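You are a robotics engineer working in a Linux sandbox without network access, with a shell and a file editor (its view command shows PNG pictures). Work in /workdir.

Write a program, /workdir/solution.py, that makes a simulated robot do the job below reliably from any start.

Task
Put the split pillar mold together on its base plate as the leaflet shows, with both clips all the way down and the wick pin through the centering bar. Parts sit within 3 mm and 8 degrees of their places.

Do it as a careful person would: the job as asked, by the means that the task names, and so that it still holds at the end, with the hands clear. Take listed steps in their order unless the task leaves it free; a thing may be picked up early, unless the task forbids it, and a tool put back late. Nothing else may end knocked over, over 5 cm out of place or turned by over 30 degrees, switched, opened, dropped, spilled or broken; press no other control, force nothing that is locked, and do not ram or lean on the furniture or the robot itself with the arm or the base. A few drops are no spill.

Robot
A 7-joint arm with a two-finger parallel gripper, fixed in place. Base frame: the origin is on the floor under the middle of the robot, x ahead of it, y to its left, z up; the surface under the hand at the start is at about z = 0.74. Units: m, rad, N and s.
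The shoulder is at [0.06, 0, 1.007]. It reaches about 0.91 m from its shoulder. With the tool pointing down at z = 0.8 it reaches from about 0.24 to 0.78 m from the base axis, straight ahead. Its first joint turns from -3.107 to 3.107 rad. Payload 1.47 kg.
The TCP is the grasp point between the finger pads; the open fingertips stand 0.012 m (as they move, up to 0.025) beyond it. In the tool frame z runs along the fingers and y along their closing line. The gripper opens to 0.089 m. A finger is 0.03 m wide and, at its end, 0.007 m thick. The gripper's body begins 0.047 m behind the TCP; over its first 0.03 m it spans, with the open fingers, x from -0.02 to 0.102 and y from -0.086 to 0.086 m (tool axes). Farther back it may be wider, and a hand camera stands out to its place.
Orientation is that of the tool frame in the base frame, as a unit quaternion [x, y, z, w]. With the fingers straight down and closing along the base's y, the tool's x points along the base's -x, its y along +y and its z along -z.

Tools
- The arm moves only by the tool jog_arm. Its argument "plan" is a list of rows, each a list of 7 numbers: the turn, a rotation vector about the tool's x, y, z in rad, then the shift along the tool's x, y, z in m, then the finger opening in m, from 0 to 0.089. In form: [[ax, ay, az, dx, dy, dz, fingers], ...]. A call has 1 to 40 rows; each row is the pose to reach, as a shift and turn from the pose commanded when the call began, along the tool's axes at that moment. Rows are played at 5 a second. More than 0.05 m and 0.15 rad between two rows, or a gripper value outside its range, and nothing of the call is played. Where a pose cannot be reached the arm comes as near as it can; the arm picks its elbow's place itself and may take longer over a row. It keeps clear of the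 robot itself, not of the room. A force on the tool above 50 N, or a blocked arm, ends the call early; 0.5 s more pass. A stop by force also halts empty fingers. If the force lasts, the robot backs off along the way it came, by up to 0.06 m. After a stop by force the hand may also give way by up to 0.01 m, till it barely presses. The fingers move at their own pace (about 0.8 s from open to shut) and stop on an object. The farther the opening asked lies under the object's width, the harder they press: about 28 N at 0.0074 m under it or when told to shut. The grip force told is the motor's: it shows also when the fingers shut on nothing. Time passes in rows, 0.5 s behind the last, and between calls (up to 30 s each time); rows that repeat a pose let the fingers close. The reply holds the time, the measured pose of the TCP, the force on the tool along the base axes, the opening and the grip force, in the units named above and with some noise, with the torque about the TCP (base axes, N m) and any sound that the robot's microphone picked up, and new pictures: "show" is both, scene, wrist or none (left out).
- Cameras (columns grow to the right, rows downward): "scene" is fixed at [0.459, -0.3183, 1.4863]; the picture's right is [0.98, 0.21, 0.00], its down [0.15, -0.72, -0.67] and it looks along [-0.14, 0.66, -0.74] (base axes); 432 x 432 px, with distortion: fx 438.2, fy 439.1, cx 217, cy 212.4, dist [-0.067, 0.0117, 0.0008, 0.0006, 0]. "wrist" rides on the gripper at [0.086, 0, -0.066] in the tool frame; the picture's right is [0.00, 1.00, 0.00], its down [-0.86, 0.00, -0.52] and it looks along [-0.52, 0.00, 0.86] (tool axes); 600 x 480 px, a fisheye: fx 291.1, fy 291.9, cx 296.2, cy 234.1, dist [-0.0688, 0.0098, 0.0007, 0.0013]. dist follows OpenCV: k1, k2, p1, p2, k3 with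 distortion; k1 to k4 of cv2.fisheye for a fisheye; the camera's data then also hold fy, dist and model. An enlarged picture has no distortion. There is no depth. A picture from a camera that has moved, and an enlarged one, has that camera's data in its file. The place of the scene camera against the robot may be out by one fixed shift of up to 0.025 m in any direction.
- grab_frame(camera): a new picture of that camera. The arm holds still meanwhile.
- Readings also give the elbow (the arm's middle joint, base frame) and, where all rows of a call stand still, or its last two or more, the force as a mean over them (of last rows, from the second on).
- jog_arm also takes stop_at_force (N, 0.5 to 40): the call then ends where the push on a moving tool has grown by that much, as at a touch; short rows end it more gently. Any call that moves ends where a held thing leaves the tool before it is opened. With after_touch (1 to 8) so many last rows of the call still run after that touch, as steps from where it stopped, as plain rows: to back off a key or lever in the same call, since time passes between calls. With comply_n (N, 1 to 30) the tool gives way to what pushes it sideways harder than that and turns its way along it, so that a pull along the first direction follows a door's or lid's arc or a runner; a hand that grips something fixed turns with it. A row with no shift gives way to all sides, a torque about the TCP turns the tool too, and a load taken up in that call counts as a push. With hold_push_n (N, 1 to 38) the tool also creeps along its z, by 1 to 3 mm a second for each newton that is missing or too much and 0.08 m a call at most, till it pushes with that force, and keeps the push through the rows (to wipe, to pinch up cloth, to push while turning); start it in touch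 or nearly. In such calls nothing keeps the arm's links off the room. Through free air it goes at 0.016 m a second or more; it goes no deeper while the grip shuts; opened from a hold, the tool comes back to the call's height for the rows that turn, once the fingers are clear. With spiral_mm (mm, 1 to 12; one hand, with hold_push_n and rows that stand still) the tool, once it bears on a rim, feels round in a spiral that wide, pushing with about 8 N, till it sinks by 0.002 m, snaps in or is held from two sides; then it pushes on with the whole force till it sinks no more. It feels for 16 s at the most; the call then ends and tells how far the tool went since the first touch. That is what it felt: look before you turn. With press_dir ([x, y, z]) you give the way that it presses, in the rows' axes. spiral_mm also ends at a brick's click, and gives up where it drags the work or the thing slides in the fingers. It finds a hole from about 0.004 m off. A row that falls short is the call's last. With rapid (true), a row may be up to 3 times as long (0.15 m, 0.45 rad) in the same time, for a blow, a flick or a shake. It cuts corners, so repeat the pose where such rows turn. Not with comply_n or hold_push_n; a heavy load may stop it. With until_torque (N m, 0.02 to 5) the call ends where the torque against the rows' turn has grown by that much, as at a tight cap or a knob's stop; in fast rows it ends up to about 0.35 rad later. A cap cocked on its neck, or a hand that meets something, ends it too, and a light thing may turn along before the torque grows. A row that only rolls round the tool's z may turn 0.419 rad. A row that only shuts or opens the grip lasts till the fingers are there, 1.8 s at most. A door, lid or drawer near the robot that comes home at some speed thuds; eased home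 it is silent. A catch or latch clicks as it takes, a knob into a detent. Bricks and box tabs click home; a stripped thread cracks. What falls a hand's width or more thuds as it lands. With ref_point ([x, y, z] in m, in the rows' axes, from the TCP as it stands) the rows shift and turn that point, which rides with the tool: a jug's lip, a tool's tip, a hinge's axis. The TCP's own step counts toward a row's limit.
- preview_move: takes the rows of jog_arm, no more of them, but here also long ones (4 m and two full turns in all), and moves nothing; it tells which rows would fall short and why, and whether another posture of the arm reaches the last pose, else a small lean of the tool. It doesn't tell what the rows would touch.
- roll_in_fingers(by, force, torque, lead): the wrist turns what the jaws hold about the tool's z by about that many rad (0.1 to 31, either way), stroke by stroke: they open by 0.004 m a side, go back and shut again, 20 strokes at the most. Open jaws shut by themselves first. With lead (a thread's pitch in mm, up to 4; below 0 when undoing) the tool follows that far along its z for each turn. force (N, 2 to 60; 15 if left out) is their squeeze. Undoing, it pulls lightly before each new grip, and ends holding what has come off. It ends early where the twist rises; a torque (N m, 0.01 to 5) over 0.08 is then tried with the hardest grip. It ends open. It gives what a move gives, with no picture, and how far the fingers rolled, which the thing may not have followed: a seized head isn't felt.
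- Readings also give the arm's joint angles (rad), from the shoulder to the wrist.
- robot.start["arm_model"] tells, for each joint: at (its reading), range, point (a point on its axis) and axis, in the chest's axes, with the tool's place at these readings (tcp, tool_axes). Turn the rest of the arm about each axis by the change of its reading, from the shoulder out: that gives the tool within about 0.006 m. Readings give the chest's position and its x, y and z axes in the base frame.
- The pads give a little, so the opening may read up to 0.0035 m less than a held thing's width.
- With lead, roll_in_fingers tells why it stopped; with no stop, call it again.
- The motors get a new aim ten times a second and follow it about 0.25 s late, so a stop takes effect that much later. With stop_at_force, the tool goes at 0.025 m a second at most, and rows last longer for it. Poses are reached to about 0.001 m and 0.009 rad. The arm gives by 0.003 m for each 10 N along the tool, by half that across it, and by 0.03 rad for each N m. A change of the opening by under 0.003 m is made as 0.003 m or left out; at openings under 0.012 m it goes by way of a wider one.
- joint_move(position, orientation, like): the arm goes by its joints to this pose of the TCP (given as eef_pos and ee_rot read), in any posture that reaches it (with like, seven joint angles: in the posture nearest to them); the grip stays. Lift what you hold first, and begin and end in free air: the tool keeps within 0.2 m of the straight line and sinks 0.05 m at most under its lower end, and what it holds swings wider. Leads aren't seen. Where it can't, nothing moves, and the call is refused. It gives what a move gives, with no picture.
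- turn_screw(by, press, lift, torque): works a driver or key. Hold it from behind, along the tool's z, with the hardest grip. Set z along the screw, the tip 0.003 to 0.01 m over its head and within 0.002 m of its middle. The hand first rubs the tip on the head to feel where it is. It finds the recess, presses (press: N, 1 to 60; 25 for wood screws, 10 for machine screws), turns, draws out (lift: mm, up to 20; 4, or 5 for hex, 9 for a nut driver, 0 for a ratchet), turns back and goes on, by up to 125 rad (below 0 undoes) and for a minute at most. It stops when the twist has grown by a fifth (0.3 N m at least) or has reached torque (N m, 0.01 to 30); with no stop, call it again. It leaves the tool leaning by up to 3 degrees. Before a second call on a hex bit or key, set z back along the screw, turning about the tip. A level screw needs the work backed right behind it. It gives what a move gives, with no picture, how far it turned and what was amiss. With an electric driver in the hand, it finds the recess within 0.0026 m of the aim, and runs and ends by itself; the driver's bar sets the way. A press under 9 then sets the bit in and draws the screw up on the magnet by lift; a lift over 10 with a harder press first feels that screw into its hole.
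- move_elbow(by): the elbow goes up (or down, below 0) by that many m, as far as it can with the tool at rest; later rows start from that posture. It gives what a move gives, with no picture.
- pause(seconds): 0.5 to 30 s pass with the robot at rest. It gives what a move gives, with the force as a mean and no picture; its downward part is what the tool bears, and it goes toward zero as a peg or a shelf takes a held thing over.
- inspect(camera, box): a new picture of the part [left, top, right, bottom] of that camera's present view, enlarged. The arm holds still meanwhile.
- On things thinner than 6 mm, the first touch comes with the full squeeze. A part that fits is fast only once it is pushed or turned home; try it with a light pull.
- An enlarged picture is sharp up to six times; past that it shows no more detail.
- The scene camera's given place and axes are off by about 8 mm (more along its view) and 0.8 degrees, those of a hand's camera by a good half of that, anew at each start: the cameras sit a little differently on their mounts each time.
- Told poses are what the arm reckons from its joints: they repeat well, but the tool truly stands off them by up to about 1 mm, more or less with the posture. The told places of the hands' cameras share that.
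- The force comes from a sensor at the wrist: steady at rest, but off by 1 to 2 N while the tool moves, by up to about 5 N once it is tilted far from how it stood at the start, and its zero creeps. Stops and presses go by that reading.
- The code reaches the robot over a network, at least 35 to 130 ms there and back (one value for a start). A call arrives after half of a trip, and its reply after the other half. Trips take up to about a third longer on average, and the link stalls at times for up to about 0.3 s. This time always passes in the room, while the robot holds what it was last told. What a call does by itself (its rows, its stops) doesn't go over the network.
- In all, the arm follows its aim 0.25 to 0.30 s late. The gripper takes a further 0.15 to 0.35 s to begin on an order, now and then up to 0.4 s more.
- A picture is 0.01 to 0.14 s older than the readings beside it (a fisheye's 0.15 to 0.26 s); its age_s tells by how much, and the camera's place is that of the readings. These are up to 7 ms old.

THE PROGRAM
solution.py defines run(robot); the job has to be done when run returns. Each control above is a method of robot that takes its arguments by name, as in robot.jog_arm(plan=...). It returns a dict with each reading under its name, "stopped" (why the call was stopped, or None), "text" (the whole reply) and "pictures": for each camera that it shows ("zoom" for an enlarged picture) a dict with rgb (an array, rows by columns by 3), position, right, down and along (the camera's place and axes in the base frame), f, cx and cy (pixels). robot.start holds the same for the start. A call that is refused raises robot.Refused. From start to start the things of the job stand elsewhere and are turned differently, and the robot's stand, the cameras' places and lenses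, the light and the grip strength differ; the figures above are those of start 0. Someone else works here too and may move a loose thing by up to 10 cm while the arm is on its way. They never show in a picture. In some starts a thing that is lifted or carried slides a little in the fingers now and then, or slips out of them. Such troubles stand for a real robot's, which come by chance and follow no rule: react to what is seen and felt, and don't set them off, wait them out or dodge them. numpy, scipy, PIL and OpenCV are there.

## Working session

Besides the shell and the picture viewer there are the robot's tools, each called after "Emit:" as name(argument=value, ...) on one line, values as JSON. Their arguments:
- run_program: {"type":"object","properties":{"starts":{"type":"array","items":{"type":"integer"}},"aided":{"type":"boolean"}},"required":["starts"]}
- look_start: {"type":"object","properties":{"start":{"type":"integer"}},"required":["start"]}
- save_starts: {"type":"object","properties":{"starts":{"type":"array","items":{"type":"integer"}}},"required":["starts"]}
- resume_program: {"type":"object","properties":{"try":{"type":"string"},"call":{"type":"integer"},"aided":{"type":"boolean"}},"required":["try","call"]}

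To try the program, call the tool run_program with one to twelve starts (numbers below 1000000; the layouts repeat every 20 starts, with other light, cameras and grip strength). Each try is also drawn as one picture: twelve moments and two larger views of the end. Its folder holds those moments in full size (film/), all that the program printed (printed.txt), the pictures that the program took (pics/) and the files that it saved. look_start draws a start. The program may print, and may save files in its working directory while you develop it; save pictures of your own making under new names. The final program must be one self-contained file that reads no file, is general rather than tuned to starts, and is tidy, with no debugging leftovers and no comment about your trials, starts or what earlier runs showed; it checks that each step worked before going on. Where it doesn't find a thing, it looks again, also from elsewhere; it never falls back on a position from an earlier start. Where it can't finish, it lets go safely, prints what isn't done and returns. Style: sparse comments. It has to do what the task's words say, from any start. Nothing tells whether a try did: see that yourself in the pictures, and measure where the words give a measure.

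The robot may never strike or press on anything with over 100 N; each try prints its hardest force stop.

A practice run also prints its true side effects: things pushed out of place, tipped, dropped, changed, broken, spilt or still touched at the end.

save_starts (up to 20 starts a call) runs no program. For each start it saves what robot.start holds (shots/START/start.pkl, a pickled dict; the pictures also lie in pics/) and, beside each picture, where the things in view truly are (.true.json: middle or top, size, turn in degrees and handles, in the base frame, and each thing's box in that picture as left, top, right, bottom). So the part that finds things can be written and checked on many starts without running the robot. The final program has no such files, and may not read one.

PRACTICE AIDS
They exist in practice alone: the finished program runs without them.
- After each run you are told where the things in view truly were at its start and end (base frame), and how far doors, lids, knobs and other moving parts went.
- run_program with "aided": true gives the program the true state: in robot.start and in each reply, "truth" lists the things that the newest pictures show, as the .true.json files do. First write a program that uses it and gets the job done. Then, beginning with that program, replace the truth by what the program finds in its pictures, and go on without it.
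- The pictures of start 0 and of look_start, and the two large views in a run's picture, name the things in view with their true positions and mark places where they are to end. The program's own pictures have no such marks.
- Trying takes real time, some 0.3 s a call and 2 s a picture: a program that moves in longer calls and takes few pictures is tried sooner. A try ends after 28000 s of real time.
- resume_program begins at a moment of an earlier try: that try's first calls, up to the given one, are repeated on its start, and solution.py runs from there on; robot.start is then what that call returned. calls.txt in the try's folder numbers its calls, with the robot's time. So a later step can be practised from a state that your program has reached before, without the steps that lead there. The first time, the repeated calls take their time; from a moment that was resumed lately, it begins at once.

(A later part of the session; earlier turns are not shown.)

```bash
cd /workdir/dev && ls -la && cat build.sh && wc -l p*.py && cat p1_core.py p2_fit.py
```

```text
total 138508
drwxr-xr-x 3 agent agent      4096 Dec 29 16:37 .
drwxr-xr-x 9 agent agent      4096 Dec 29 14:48 ..
-rw-r--r-- 1 agent agent      1300 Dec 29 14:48 b1.py
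-rw-r--r-- 1 agent agent       807 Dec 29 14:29 b2.py
-rw-r--r-- 1 agent agent      1443 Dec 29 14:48 b3.py
-rw-r--r-- 1 agent agent      1351 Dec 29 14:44 b4.py
-rwxr-xr-x 1 agent agent       198 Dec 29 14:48 build.sh
-rw-r--r-- 1 agent agent      1406 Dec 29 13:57 c1.py
-rw-r--r-- 1 agent agent       972 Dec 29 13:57 c2.py
-rw-r--r-- 1 agent agent      1281 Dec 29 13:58 c3.py
-rw-r--r-- 1 agent agent 141578054 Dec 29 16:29 cases.pkl
-rw-r--r-- 1 agent agent      1742 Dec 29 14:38 common.py
-rw-r--r-- 1 agent agent      1704 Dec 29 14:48 d1.py
-rw-r--r-- 1 agent agent       375 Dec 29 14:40 d2.py
-rw-r--r-- 1 agent agent      3841 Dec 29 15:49 dbg.py
-rw-r--r-- 1 agent agent       844 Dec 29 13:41 e1.py
-rw-r--r-- 1 agent agent      2456 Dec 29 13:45 e2.py
-rw-r--r-- 1 agent agent      1504 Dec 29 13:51 e3.py
-rw-r--r-- 1 agent agent       277 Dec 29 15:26 e4.py
-rw-r--r-- 1 agent agent       612 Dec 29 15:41 e5.py
-rw-r--r-- 1 agent agent       675 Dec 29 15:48 e6.py
-rw-r--r-- 1 agent agent      2767 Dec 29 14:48 ev.py
-rw-r--r-- 1 agent agent      3423 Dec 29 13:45 lib0.py
-rw-r--r-- 1 agent agent      1337 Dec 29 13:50 m1.py
-rw-r--r-- 1 agent agent       631 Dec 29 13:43 mont.py
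drwxr-xr-x 2 agent agent      4096 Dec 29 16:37 old
-rw-r--r-- 1 agent agent      3699 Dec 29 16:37 p1_core.py
-rw-r--r-- 1 agent agent      7277 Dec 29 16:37 p2_fit.py
-rw-r--r-- 1 agent agent      8938 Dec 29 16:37 p3_shapes.py
-rw-r--r-- 1 agent agent      9436 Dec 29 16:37 p4_arm.py
-rw-r--r-- 1 agent agent      8787 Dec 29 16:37 p5_find.py
-rw-r--r-- 1 agent agent      7149 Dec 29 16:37 p6_parts.py
-rw-r--r-- 1 agent agent     12765 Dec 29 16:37 p7_bench.py
-rw-r--r-- 1 agent agent      9948 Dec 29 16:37 p8_plan.py
-rw-r--r-- 1 agent agent     13455 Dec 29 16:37 p9_job.py
-rw-r--r-- 1 agent agent       792 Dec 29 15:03 sv.py
-rw-r--r-- 1 agent agent      2344 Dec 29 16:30 t_any.py
-rw-r--r-- 1 agent agent      5727 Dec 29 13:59 t_arm.py
-rw-r--r-- 1 agent agent      7553 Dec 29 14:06 t_arm2.py
-rw-r--r-- 1 agent agent       961 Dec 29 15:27 t_arm3.py
-rw-r--r-- 1 agent agent      3909 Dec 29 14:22 t_cal.py
-rw-r--r-- 1 agent agent      2825 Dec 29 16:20 t_drop.py
-rw-r--r-- 1 agent agent      1574 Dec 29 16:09 t_lay.py
-rw-r--r-- 1 agent agent      1779 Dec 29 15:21 t_press.py
-rw-r--r-- 1 agent agent      1482 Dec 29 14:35 t_survey.py
#!/bin/bash
cd /workdir/dev
if [ "$1" = final ]; then cat p[0-9]_*.py > ../solution.py; else cat p[0-9]_*.py dbg.py > ../solution.py; fi
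python3 -m py_compile ../solution.py && wc -l ../solution.py
  127 p1_core.py
  155 p2_fit.py
  189 p3_shapes.py
  209 p4_arm.py
  176 p5_find.py
  136 p6_parts.py
  254 p7_bench.py
  169 p8_plan.py
  278 p9_job.py
 1693 total
"""Assembles the split pillar mold: seal, wick pin, two halves, two clips, collar, centering bar."""
import cv2
import numpy as np
from scipy.ndimage import gaussian_filter1d, maximum_filter1d
from scipy.spatial.transform import Rotation

MM = 1e-3
PI = np.pi
UP = np.array([0.0, 0.0, 1.0])
TABLE = 0.74


# ---------------------------------------------------------------- poses

def pose(p=(0, 0, 0), R=None):
    T = np.eye(4)
    T[:3, 3] = p
    if R is not None:
        T[:3, :3] = R
    return T


def turn(v):
    return cv2.Rodrigues(np.asarray(v, float))[0]


def rotvec(R):
    return Rotation.from_matrix(R[:3, :3]).as_rotvec()


def upright(x, y, z, yaw):
    return pose((x, y, z), turn((0, 0, yaw)))


def nudge(v):
    return pose(v[:3], turn(v[3:6]))


def inv(T):
    return pose(-T[:3, :3].T @ T[:3, 3], T[:3, :3].T)


def apply(T, P):
    return np.asarray(P, float) @ T[:3, :3].T + T[:3, 3]


def shifted(T, d):
    return pose(T[:3, 3] + d, T[:3, :3])


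def about(p, D):
    """The motion D, taken about the point p."""
    return pose(p) @ D @ pose(-np.asarray(p, float))


def apart(A, B):
    return np.linalg.norm((A - B)[:2, 3])


def yaw_of(T):
    return np.arctan2(T[1, 0] - T[0, 1], T[0, 0] + T[1, 1])


def wrap(a):
    return (a + PI) % (2 * PI) - PI


def hand(p, heading, pitch=0.0):
    """Tool pose with the fingers down and the camera looking along `heading`."""
    return pose(p, turn((0, 0, heading)) @ turn((0, pitch, 0)) @ np.diag([-1.0, 1.0, -1.0]))


def heading_of(T):
    return np.arctan2(-T[0, 1], T[1, 1])


# ---------------------------------------------------------------- pictures

class View:
    """A picture, the told pose of its camera and the pose and opening of the hand."""

    def __init__(self, pic, tool=None, opening=None):
        self.rgb = np.ascontiguousarray(pic['rgb'], np.uint8)
        self.h, self.w = self.rgb.shape[:2]
        self.f = np.array([pic['f'], pic.get('fy', pic['f'])], float)
        self.c = np.array([pic['cx'], pic['cy']], float)
        self.dist = pic.get('dist')
        self.fisheye = pic.get('model') == 'fisheye'
        axes = np.stack([pic['right'], pic['down'], pic['along']], 1)
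        self.told = pose(pic['position'], Rotation.from_matrix(axes).as_matrix())
        self.cam = self.told
        self.tool = tool
        self.opening = opening

    def pixels(self, Q):
        x, y, z = Q[..., 0], Q[..., 1], Q[..., 2]
        k = self.dist
        if self.fisheye:
            r = np.hypot(x, y) + 1e-12
            a = np.arctan2(r, z)
            b = a * a
            s = a * (1 + b * (k[0] + b * (k[1] + b * (k[2] + b * k[3])))) / r
            u, v = x * s, y * s
        else:
            z = np.maximum(z, 1e-3)
            u, v = x / z, y / z
            if k is not None:
                b = np.minimum(u * u + v * v, 2.0)
                s = 1 + b * (k[0] + b * (k[1] + b * k[4]))
                u, v = (u * s + 2 * k[2] * u * v + k[3] * (b + 2 * u * u),
                        v * s + k[2] * (b + 2 * v * v) + 2 * k[3] * u * v)
        return np.stack([u, v], -1) * self.f + self.c

    def project(self, P):
        return self.pixels(apply(inv(self.cam), P))

    def inside(self, uv, margin=2):
        ok = ((uv[..., 0] > margin) & (uv[..., 0] < self.w - 1 - margin)
              & (uv[..., 1] > margin) & (uv[..., 1] < self.h - 1 - margin))
        if self.fisheye:
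            ok &= np.linalg.norm(uv - self.c, axis=-1) < 0.96 * self.f[0]
        return ok

    def sample(self, uv):
        uv = uv.astype(np.float32)
        return cv2.remap(self.rgb.astype(np.float32), uv[..., 0], uv[..., 1], cv2.INTER_LINEAR,
                         borderMode=cv2.BORDER_REPLICATE)


# ---------------------------------------------------------------- fitting outlines to pictures

def hull(Q):
    """Indices of the outline of camera-frame points, and that outline on the plane z = 1."""
    xy = (Q[:, :2] / np.maximum(Q[:, 2:], 1e-3)).astype(np.float32)
    idx = cv2.convexHull(xy, returnPoints=False)[:, 0]
    return idx, xy[idx].astype(float)


def covered(Q, corners, margin):
    """Which camera-frame points lie within the outline of the convex body with these corners."""
    if corners[:, 2].max() < 0.01:
        return np.zeros(len(Q), bool)
    _, poly = hull(corners)
    side = np.roll(poly, -1, 0) - poly
    out = np.stack([side[:, 1], -side[:, 0]], 1) / (np.linalg.norm(side, axis=1, keepdims=True) + 1e-12)
    depth = np.maximum(Q[:, 2], 1e-3)
    gap = (Q[:, :2] / depth[:, None]) @ out.T - (poly * out).sum(1)
    return gap.max(1) < margin / depth


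def spread(line, step):
    """Evenly spaced points along a polyline, with its direction at each."""
    side = np.diff(line, axis=0)
    length = np.linalg.norm(side, axis=1) + 1e-12
    ends = np.cumsum(length)
    n = max(1, int(round(ends[-1] / step)))
    s = (np.arange(n) + 0.5) * ends[-1] / n
    k = np.searchsorted(ends, s)
    way = side[k] / length[k, None]
    return line[k + 1] - way * (ends[k] - s)[:, None], way


def edge_points(shape, T, blockers=()):
    """Points on the visible edges of a shape at the pose T in the camera's frame."""
    bodies = [apply(T, b.corners) for b in shape.bodies]
    eye = inv(T)[:3, 3]
    found = []
    for i, body in enumerate(shape.bodies):
        if body.cue is None:
            continue
        idx, _ = hull(bodies[i])
        P, way = spread(body.corners[np.r_[idx, idx[0]]], shape.step)
        keep = (P[:, 2] < body.brim) | (eye[2] < body.brim + 0.02)
        if body.where:
            keep &= body.where(P, way)
        for j in body.behind:
            keep &= ~covered(apply(T, P), bodies[j], 0.3 * MM)
        found.append((P[keep], way[keep], body.cue))
    for line in shape.lines:
        P, way = spread(line.points, line.step or shape.step)
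        keep = (eye - P) @ line.facing > 0.05 * np.linalg.norm(eye - P, axis=1)
        for j in line.behind:
            keep &= ~covered(apply(T, P), bodies[j], 0.3 * MM)
        found.append((P[keep], way[keep], line.cue))
    P = np.vstack([f[0] for f in found])
    way = np.vstack([f[1] for f in found])
    cue = np.vstack([np.tile(f[2], (len(f[0]), 1)) for f in found])
    keep = apply(T, P)[:, 2] > 0.02
    for corners in blockers:
        keep &= ~covered(apply(T, P), corners, 1.0 * MM)
    return P[keep], way[keep], cue[keep]


class Edges:
    """Candidate edges in one picture, searched across the edges of a shape."""
    KEEP = 4

    def __init__(self, view, shape, T, reach, blockers=()):
        P, way, cue = edge_points(shape, T, blockers)
        uv = view.pixels(apply(T, P))
        along = view.pixels(apply(T, P + way * 0.2 * MM)) - uv
        size = np.linalg.norm(along, axis=1)
        self.scale = view.f[0] / np.linalg.norm(apply(T, P), axis=1)
        ok = view.inside(uv, 4) & (size > 0.04 * MM * self.scale)
        self.view, self.P, self.uv, self.scale, cue = view, P[ok], uv[ok], self.scale[ok], cue[ok]
        self.count = int(ok.sum())
        if not self.count:
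            return
        along = along[ok] / size[ok, None]
        self.normal = np.stack([along[:, 1], -along[:, 0]], 1)
        pitch = max(0.5, np.median(self.scale) * 0.08 * MM)
        half = int(np.ceil(reach * np.median(self.scale) / pitch)) + 7
        s = np.arange(-half, half + 1) * pitch
        grid = self.uv[:, None] + s[None, :, None] * self.normal[:, None]
        sideways = np.clip(self.scale * 0.25 * MM, 0.7, 2.5)[:, None, None] * along[:, None]
        profile = view.sample(np.concatenate([grid + k * sideways for k in (-2, -1, 0, 1, 2)]))
        profile = profile.reshape(5, self.count, len(s), 3).mean(0)
        slope = gaussian_filter1d(profile, 2.0, axis=1, order=1, mode='nearest') * 7
        slope /= gaussian_filter1d(profile, 6.0, axis=1, mode='nearest') + 12
        signed = -np.einsum('nsc,nc->ns', slope, cue)
        tint = slope - slope.mean(2, keepdims=True)
        plain = np.sqrt(0.5 * slope.mean(2) ** 2 + 2 * (tint ** 2).sum(2))
        power = np.where(np.abs(cue).sum(1)[:, None] > 0, signed, plain)
        a, b, c = power[:, :-2], power[:, 1:-1], power[:, 2:]
        peak = np.where((b > a) & (b >= c) & (b > 0.035) & view.inside(grid[:, 1:-1]), b, 0)
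        peak[:, :3] = peak[:, -3:] = 0
        best = np.argsort(-peak, axis=1)[:, :self.KEEP]
        rows = np.arange(self.count)[:, None]
        bend = np.minimum((a - 2 * b + c)[rows, best], -1e-9)
        self.offset = s[1:-1][best] + np.clip(0.5 * (a - c)[rows, best] / bend, -1, 1) * pitch
        power = peak[rows, best]
        self.weight = power / (power + 0.08) * np.sqrt(power / (power[:, :1] + 1e-9))

    def moved(self, T):
        return ((self.view.pixels(apply(T, self.P)) - self.uv) * self.normal).sum(1)

    def match(self, T, width):
        """Distance in metres from each point to its likeliest candidate, and that one's weight."""
        miss = (self.offset - self.moved(T)[:, None]) / self.scale[:, None]
        like = self.weight * np.exp(-0.5 * (miss / width) ** 2)
        rows, k = np.arange(self.count), like.argmax(1)
        return miss[rows, k], like[rows, k]


class Fit:
    """Moves the parameters x, from zero, until the shapes lie on the edges in the pictures.

    sights(x) lists (view, shape, pose in the camera's frame, blockers); `play` is the
    expected size of each parameter; `reach` is how far the edges may lie off at first.
    """

    def __init__(self, sights, play, reach, fine=0.25 * MM):
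        play = np.asarray(play, float)
        x = np.zeros(len(play))
        width = reach / 2
        for last in (False,) * 8 + (True,):
            last = last or width <= fine
            width = max(width, fine)
            edges = [Edges(v, s, T, 2.5 * width, b) for v, s, T, b in sights(x)]
            used = [i for i, e in enumerate(edges) if e.count]
            if not used:
                break
            for _ in range(6):
                now = sights(x)
                steps = [sights(x + d) for d in np.eye(len(x)) * 1e-5]
                J = np.vstack([np.stack([(edges[i].moved(s[i][2]) - edges[i].moved(now[i][2]))
                                         / edges[i].scale / 1e-5 for s in steps], 1) for i in used])
                miss, like = map(np.concatenate, zip(*[edges[i].match(now[i][2], width) for i in used]))
                W = like / (2 * width) ** 2
                info = J.T @ (J * W[:, None]) + np.diag(play ** -2.0)
                dx = np.linalg.solve(info, J.T @ (W * miss) - x / play ** 2)
                x = x + dx
                if np.abs(J @ dx).max() < 0.05 * width:
                    break
            if last:
                break
            width *= 0.55
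        self.x = x
        self.edges = edges
        self.hits = [e.match(s[2], 1.6 * fine)[1] if e.count else np.zeros(0) for e, s in zip(edges, sights(x))]
        self.count = sum(e.count for e in edges)
        self.score = float(np.concatenate(self.hits).mean()) if self.count else 0.0
```

```bash
cd /workdir/dev && cat p3_shapes.py p4_arm.py
```

```text
# ---------------------------------------------------------------- shapes (mm; origin under the middle)

ANY = np.zeros(3)
BLUER = np.array([-1.0, 0.0, 1.0])
REDDER = np.array([1.0, -1.0, 0.0])
LIGHTER = np.full(3, 0.25)


class Body:
    """A convex piece. Its outline is an edge, with the colour change `cue` towards its inside.

    Over the height `brim` it is left to the lines on the top face, when that is in view.
    """

    def __init__(self, corners, cue=None, behind=(), where=None, brim=np.inf):
        self.corners = np.asarray(corners, float) * MM
        self.cue, self.behind, self.where, self.brim = cue, behind, where, brim * MM


class Line:
    """An edge on a face, with the colour change `cue` towards its right as seen from outside."""

    def __init__(self, points, cue, facing=UP, behind=(), step=None):
        self.points = np.asarray(points, float) * MM
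        self.cue, self.facing, self.behind, self.step = cue, np.asarray(facing, float), behind, step


class Shape:
    def __init__(self, bodies, lines=(), step=2.0):
        self.bodies, self.lines, self.step = bodies, lines, step * MM
        self.corners = np.vstack([b.corners for b in bodies])
        self.middle = (self.corners.min(0) + self.corners.max(0)) / 2
        self.size = np.linalg.norm(self.corners - self.middle, axis=1).max()

    def lying(self, tip):
        """The pose on the table, with its middle over the origin, after the turn `tip` from upright."""
        T = pose(R=turn(tip))
        return shifted(T, np.r_[-apply(T, self.middle)[:2], TABLE - apply(T, self.corners)[:, 2].min()])


def arc(r, z, start=0.0, end=2 * PI, n=48):
    a = np.linspace(end, start, n + 1)
    return np.stack([r * np.cos(a), r * np.sin(a), np.full(n + 1, float(z))], 1)


def lathe(*profile, start=0.0, end=2 * PI):
    return np.vstack([arc(r, z, start, end) for r, z in profile])


def box(xs, ys, zs, bevel=0.0):
    corners = np.array([(x, y, z) for x in xs for y in ys for z in zs], float)
    if not bevel:
        return corners
    inward = np.sign(corners.mean(0) - corners) * bevel
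    return np.vstack([corners + inward * (1 - e) for e in np.eye(3)])


def loop(points, z):
    """A closed outline from its corners, given anticlockwise."""
    return [(x, y, z) for x, y in [*points, points[0]][::-1]]


def plate_shape():
    top = np.vstack([box((-64.35, 64.35), (-49.5, 49.5), (11.8,)), box((-63.15, 63.15), (-48.3, 48.3), (13,))])
    straight = lambda P, way: (np.abs(P[:, 0]) < 0.061) | (np.abs(P[:, 1]) < 0.046)
    return Shape([Body(top, BLUER, where=straight)], [Line(arc(2, 20), LIGHTER, step=0.8 * MM)], 3)


def seal_shape():
    return Shape([Body(lathe((18.25, 0), (20.2, 1.8), (20.2, 14), (18.25, 16)), REDDER)],
                 [Line(arc(4.25, 14.4), -LIGHTER, step=1.2 * MM), Line(arc(4.25, 1.6)[::-1], -LIGHTER, -UP, step=1.2 * MM)])


def pin_shape():
    return Shape([Body(lathe((2, 10), (2, 126), (0.7, 131.6)), ANY, where=lambda P, way: P[:, 2] > 0.02),
                  Body(lathe((13, 8), (13, 10))), Body(lathe((2, 0), (3, 1), (3, 8)), ANY, behind=(1,))],
                 [Line(arc(12.22, 10), ANY, behind=(0,), step=1.5 * MM), Line(arc(12.93, 9.2), ANY, behind=(0,), step=1.5 * MM),
                  Line(arc(12.93, 8.5)[::-1], ANY, -UP, behind=(2,), step=1.5 * MM),
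                  Line(arc(0.7, 131.6), LIGHTER, step=0.5 * MM)], 4)


def rim_shape():
    lines = [Line([(23.2 * s, 0, 99.7), (21.2 * s, 0, 99.7)][::s], BLUER, step=0.5 * MM) for s in (1, -1)]
    return Shape([Body(arc(24, 99.7, end=PI))], lines + [Line(arc(23.4, 99.7, end=PI), BLUER, step=1.5 * MM),
                                                         Line(arc(21.0, 99.7, end=PI)[::-1], BLUER, step=1.5 * MM)])


def half_shape():
    tube = Body(lathe((24.2, 0), (24.2, 99), (23.4, 99.7), end=PI), ANY, behind=(1, 2, 3, 4),
                where=lambda P, way: np.hypot(P[:, 0], P[:, 1]) > 0.0233, brim=98)
    flanges, feet, lines = [], [], rim_shape().lines
    for k, s in enumerate((1, -1)):
        flange = np.vstack([box((22 * s, 35.8 * s), (0, 5), (17.5, 75.5)), box((22 * s, 34.1 * s), (0, 1), (86.5,))])
        flanges.append(Body(flange, ANY, behind=(0, 3 + k), where=lambda P, way: np.abs(P[:, 0]) > 0.026))
        feet.append(Body(box((21.4 * s, 40.8 * s), (0, 8), (0, 17.5)), ANY, behind=(0, 1 + k),
                         where=lambda P, way: np.abs(P[:, 0]) > 0.026, brim=17))
        ledge = [(25 * s, 8, 17.5), (40.8 * s, 8, 17.5), (40.8 * s, 0, 17.5), (37 * s, 0, 17.5)][::s]
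        lines.append(Line(ledge, BLUER, behind=(0, 1 + k), step=1.2 * MM))
    return Shape([tube, *flanges, *feet], lines, 3)


def clip_shape():
    face = [(-6.35, -8.7), (6.35, -8.7), (6.35, 8.7), (-6.35, 8.7), (-6.35, 4.2), (-2.5, 4.2), (-2.5, 6.1),
            (3.3, 6.1), (3.3, -6.1), (-2.5, -6.1), (-2.5, -4.2), (-6.35, -4.2)]
    solid = lambda P, way: (P[:, 0] > -0.006) | (np.abs(P[:, 1]) > 0.004)
    bright = np.array([0, 0, 0.75])
    slot = [Line([(-6.35, 3.2 * s, 2), (-6.35, 3.2 * s, 56)][::-s], bright, (-1, 0, 0)) for s in (1, -1)]
    return Shape([Body(box((-6.35, 6.35), (-8.7, 8.7), (0, 57.8)), BLUER, where=solid)],
                 [Line(loop(face, 57.8), bright, step=1.0 * MM), Line(loop(face, 0)[::-1], bright, -UP, step=1.0 * MM),
                  *slot], 1.5)


def collar_shape():
    rims = [Line(arc(r, z)[::s], cue, UP * s, step=2.5 * MM)
            for r, cue in ((28.15, ANY), (25.15, -LIGHTER)) for z, s in ((27.5, 1), (0, -1))]
    return Shape([Body(lathe((28.25, 0), (28.25, 27.5)), REDDER, brim=27)], rims, 4)


def throat_shape():
    """The narrowest ring inside the collar, which lies nearer to its lower end."""
    return Shape([Body(lathe((28.25, 0), (28.25, 27.5)))], [Line(arc(20.1, 10.7), ANY, UP * s) for s in (1, -1)])


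def bar_shape():
    feet = [Body(box((30 * s, 39.8 * s), (-8, 8), (0, 8)), ANY, behind=(0,)) for s in (1, -1)]
    soles = [Line([(30 * s, -8 * s, 0), (30 * s, 8 * s, 0)], ANY, -UP, step=1.0 * MM) for s in (1, -1)]
    top = loop([(-39.8, -8), (39.8, -8), (39.8, 8), (-39.8, 8)], 16.7)
    return Shape([Body(box((-39.8, 39.8), (-8, 8), (8, 16.7)), ANY, behind=(1, 2), brim=16), *feet],
                 [*(Line(top[k:k + 2], ANY, step=(3.0 if k % 2 else 1.0) * MM) for k in range(4)),
                  Line(arc(2.95, 16.7), -LIGHTER, step=0.6 * MM),
                  Line(arc(2.95, 8)[::-1], -LIGHTER, -UP, step=0.6 * MM), *soles], 4)


def reach_of_fingers(opening):
    """How far the fingertips stand beyond the TCP; they swing forward as they shut."""
    return np.sqrt(0.055 ** 2 - (opening / 2 - 0.009) ** 2) - 0.030


def finger_bodies(opening):
    w, z = opening / 2 / MM, reach_of_fingers(opening) / MM
    bodies = []
    for s in (1, -1):
        bodies += [box((-15.5, 15.5), (s * w, s * (w + 7)), (z - 38, z)),
                   box((-8, 8), (s * w, s * (w + 13)), (z - 45, z - 8)),
                   np.vstack([box((-13, 13), (s * w, s * (w + 20)), (z - 40,)),
                              box((-13, 13), (s * w, s * (w + 42)), (z - 60, z - 70))])]
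    return [b * MM for b in bodies] + [box((-20, 20), (-50, 50), (-47, -70)) * MM]


def hand_boxes(opening):
    """The hand as boxes (low corner, high corner) in the tool's frame; the two fingers come first."""
    w, z = opening / 2 / MM, reach_of_fingers(opening) / MM
    boxes = [((-15, w, z - 45), (15, w + 13, z)), ((-15, -w - 13, z - 45), (15, -w, z)),
             ((-13, w, z - 75), (13, w + 42, z - 48)), ((-13, -w - 42, z - 75), (13, -w, z - 48)),
             ((-20, -50, -140), (20, 50, -47)), ((20, -30, -140), (115, 30, -55)),
             ((-55, -30, -140), (-20, 30, -100))]
    return np.array(boxes) * MM


def hand_corners(opening):
    """The corners of the hand's boxes, of the fingers first."""
    return np.vstack([box(*zip(low, high)) for low, high in hand_boxes(opening)])


def lattice(low, high, pitch):
    """Points that fill a box, its corners among them."""
    axes = [np.linspace(a, b, 1 + int(np.ceil((b - a) / pitch))) for a, b in zip(low, high)]
    return np.stack(np.meshgrid(*axes), -1).reshape(-1, 3)


def columns(shape, T):
    """Points on the upright walls that rise from the table to the outline of each piece of a shape."""
    points = []
    for body in shape.bodies:
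        corners = apply(T, body.corners)
        outline = cv2.convexHull(corners[:, :2].astype(np.float32))[:, 0]
        rim, _ = spread(np.vstack([outline, outline[:1]]), 0.007)
        points += [np.c_[rim, np.full(len(rim), z)] for z in np.arange(corners[:, 2].max(), TABLE - 0.015, -0.015)]
    return np.vstack(points)


def clearance(points, H, boxes):
    """The distance between these points and the boxes of a hand at the pose H."""
    Q = apply(inv(H), points)
    Q = Q[np.linalg.norm(Q, axis=1) < 0.2][:, None]
    out = np.maximum(np.maximum(boxes[:, 0] - Q, Q - boxes[:, 1]), 0)
    return np.linalg.norm(out, axis=2).min(initial=0.1)


# ---------------------------------------------------------------- the arm

OPEN = 0.089


class GiveUp(Exception):
    pass


class Slipped(Exception):
    pass


class Chain:
    """The arm's kinematics."""
    SPARE = np.array([[0.15, 0.15, 0.15, 0.35, 0.15, 0.15, 0.15], [-0.15, -0.15, -0.15, -0.1, -0.15, -0.15, -0.15]])

    def __init__(self, start):
        model = start['arm_model']
        chest = pose(start['chest position'], np.transpose(start['chest axes']))
        self.rest = np.array(model['at'])
        self.axes = np.array(model['axis']) @ chest[:3, :3].T
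        self.axes /= np.linalg.norm(self.axes, axis=1, keepdims=True)
        self.points = apply(chest, model['point'])
        self.tool = chest @ pose(model['tcp'], Rotation.from_matrix(np.transpose(model['tool_axes'])).as_matrix())
        self.low, self.high = np.transpose(model['range']) + self.SPARE
        self.shoulder = self.points[0]

    def azimuth(self, p):
        return np.arctan2(p[1] - self.shoulder[1], p[0] - self.shoulder[0])

    def radius(self, p):
        return np.hypot(p[0] - self.shoulder[0], p[1] - self.shoulder[1])

    def around(self, azimuth, radius, z):
        return np.r_[self.shoulder[:2] + radius * np.array([np.cos(azimuth), np.sin(azimuth)]), z]

    def joints(self, q):
        """The pose of the tool, and each joint's axis with a point on it."""
        T = np.eye(4)
        axes, points = np.zeros((2, 7, 3))
        for i in range(7):
            axes[i], points[i] = T[:3, :3] @ self.axes[i], apply(T, self.points[i])
            R = turn(self.axes[i] * (q[i] - self.rest[i]))
            T = T @ pose(self.points[i] - R @ self.points[i], R)
        return T @ self.tool, axes, points

    def forward(self, q):
        T, axes, points = self.joints(q)
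        return T, np.hstack([np.cross(axes, T[:3, 3] - points), 0.2 * axes]).T

    def underside(self, q):
        """Points under the forearm and the wrist."""
        T, axes, points = self.joints(q)
        core = np.vstack([np.linspace(points[3], points[5], 6), points[5] + np.outer((-0.05, 0.05), axes[5]),
                          points[6] - np.outer((0, 0.05, 0.1), T[:3, 2])])
        return np.vstack([core + d for d in box((-0.025, 0.025), (-0.025, 0.025), (-0.05,))])

    def solve(self, T):
        """Joint angles for a tool pose, with the elbow up and room to every limit, or None."""
        az = self.azimuth(T[:3, 3])
        roll = wrap(az - heading_of(T) - PI)
        q = self.refine(T, np.array([az, 0.1, 0, 1.7, 0, 1.3, roll]))
        if q is None and abs(roll) > 2.6:
            s = -np.sign(roll)
            q = self.refine(T, np.array([az + 1.2 * s, -0.6, -0.9 * s, 2.1, -0.5 * s, 1.4, -2.5 * s]))
        return q

    def refine(self, T, seed):
        q = np.clip(seed, self.low, self.high)
        even = np.diag([0, 0, 1, 0, 1, 0, 0]) * 1e-5 + np.eye(7) * 1e-7
        for _ in range(40):
            X, J = self.forward(q)
            miss = np.r_[T[:3, 3] - X[:3, 3], 0.2 * cv2.Rodrigues(T[:3, :3] @ X[:3, :3].T)[0][:, 0]]
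            A, b = J.T @ J + even, J.T @ miss - even @ q
            dq = np.linalg.solve(A, b)
            stuck = ((q <= self.low) & (dq < 0)) | ((q >= self.high) & (dq > 0))
            dq = np.linalg.solve(A + np.diag(stuck * 1e3), b)
            q = np.clip(q + dq * min(1, 0.3 / (np.abs(dq).max() + 1e-9)), self.low, self.high)
            if np.abs(dq).max() < 2e-3:
                break
        return q if np.linalg.norm(miss) < 1.5 * MM else None


class Arm:
    """Moves the hand and takes pictures. `aim` is the last commanded pose, `holding` the width of what is held."""

    def __init__(self, robot):
        self.robot, self.now = robot, robot.start
        self.chain = Chain(robot.start)
        self.aim, self.grip, self.holding = self.tool, OPEN, None
        self.lens = View(robot.start['pictures']['wrist'])
        self.mount = inv(self.tool) @ self.lens.told

    @property
    def tool(self):
        return pose(self.now['eef_pos'], Rotation.from_quat(self.now['ee_rot']).as_matrix())

    @property
    def force(self):
        return np.array(self.now['ft_force'])

    @property
    def opening(self):
        return self.now['opening']

    def heed(self, reply):
        """Takes in a reply. Returns whether its call ran to its end."""
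        self.now = reply
        if self.holding and (self.opening < self.holding - 0.003 or 'left the tool' in (reply['stopped'] or '')):
            self.aim, self.holding = self.tool, None
            raise Slipped
        return not reply['stopped']

    def play(self, path, **options):
        """Passes through these poses in one call. Returns whether it got to the last."""
        steps = [inv(self.aim) @ T for T in path]
        rows = [[*map(float, rotvec(D)), *map(float, D[:3, 3]), self.grip] for D in steps]
        done = self.heed(self.robot.jog_arm(plan=rows, **options))
        T = path[-1]
        way = T[:3, 3] - self.aim[:3, 3]
        if not done and np.linalg.norm(way) > 1e-6:
            share = np.clip((self.tool[:3, 3] - self.aim[:3, 3]) @ way / (way @ way), 0, 1)
            T = self.aim @ nudge(np.r_[steps[-1][:3, 3], rotvec(steps[-1])] * share)
        astray = np.linalg.norm(self.tool[:3, 3] - T[:3, 3]) > 0.012 and np.linalg.norm(self.force) < 10
        if astray or 'now the measured one' in self.now['text'] or 'out of reach' in self.now['text']:
            T, done = self.tool, False
        self.aim = T
        return done

    def move(self, T=None, grip=None, step=0.04, hold=1, **options):
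        """Goes straight to T. Returns whether the move ran to its end."""
        D = np.eye(4) if T is None else inv(self.aim) @ T
        if grip is not None:
            self.grip, self.holding = float(grip), None
        v = np.r_[D[:3, 3], rotvec(D)]
        n = int(np.clip(np.ceil(max(np.linalg.norm(v[:3]) / step, np.linalg.norm(v[3:]) / 0.12)), 1, 40 - hold))
        return self.play([self.aim @ nudge(v * min(k, n) / n) for k in range(1, n + hold + 1)], **options)

    def follow(self, path):
        """Passes through any number of poses. Returns whether it got to the last."""
        while path:
            turned = [np.linalg.norm(rotvec(inv(self.aim) @ T)) > 1.8 for T in path[:40]]
            n = (turned + [True]).index(True)
            if not self.play(path[:n]):
                return False
            path = path[n:]
        return True

    def push(self, floor, limit, firm):
        """Pushes straight down in small steps, yielding sideways so that nothing is wedged.

        Ends at the force `limit`, or at `firm` once the TCP is down at `floor`. Returns the height over that.
        """
        zero = self.force
        self.move(shifted(self.aim, UP * (floor - 0.003 - self.aim[2, 3])), step=0.001, stop_at_force=3)
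        for _ in range(60):
            force, height = self.force - zero, self.tool[2, 3] - floor
            if force[2] > (firm if height < 0.0012 else limit) or height < -0.003:
                break
            if not self.move(shifted(self.aim, np.r_[force[:2] / 4500, -MM])):
                break
        return self.tool[2, 3] - floor

    def jump(self, T, q):
        done = self.heed(self.robot.joint_move(position=T[:3, 3].tolist(), like=q.tolist(),
                                               orientation=Rotation.from_matrix(T[:3, :3]).as_quat().tolist()))
        self.aim = T if done else self.tool
        return done

    def travel(self, T):
        """Goes through free air to T, close to the straight line. Returns whether it arrived."""
        goal = self.chain.solve(T)
        if goal is None:
            return False
        begin, here = np.array(self.now['joint angles']), self.tool[:3, 3]
        n = int(np.ceil(max(np.abs((goal - begin) / [0.7, 0.7, 0.7, 1.0, 1.0, 1.0, 3.0]).max(), 1e-3)))
        for k in range(1, n):
            q = begin + (goal - begin) * k / n
            W = self.chain.forward(q)[0]
            p = here + (T[:3, 3] - here) * k / n
            p = self.chain.around(self.chain.azimuth(p), max(self.chain.radius(p), 0.28), p[2])
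            better = self.chain.refine(pose(p, W[:3, :3]), q)
            try:
                if not (self.jump(W, q) if better is None else self.jump(pose(p, W[:3, :3]), better)):
                    return False
            except self.robot.Refused:
                continue
        try:
            return self.jump(T, goal)
        except self.robot.Refused:
            return False

    def look(self, points, margin=0.01):
        """An enlarged picture from the hand of the region round these points."""
        self.lens.cam = self.tool @ self.mount
        points = np.atleast_2d(points)
        Q = apply(inv(self.lens.cam), np.vstack([points + d * margin for d in (*np.eye(3), *-np.eye(3))]))
        flat = np.clip(Q[:, :2] / np.maximum(Q[:, 2:], 0.02), -1.2, 1.2)
        middle = self.lens.pixels(np.r_[(flat.min(0) + flat.max(0)) / 2, 1])
        middle = np.clip(middle, 60, np.array([self.lens.w, self.lens.h]) - 60)
        room = min(*middle, self.lens.w - middle[0], self.lens.h - middle[1])
        half = np.clip(np.ptp(flat, axis=0).max() * self.lens.f[0] / 2, 45, room)
        reply = self.robot.inspect(camera='wrist', box=[int(c) for c in (*(middle - half), *(middle + half))])
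        view = View(reply['pictures']['zoom'], self.tool, self.opening)
        view.cam = self.lens.cam
        return view
```

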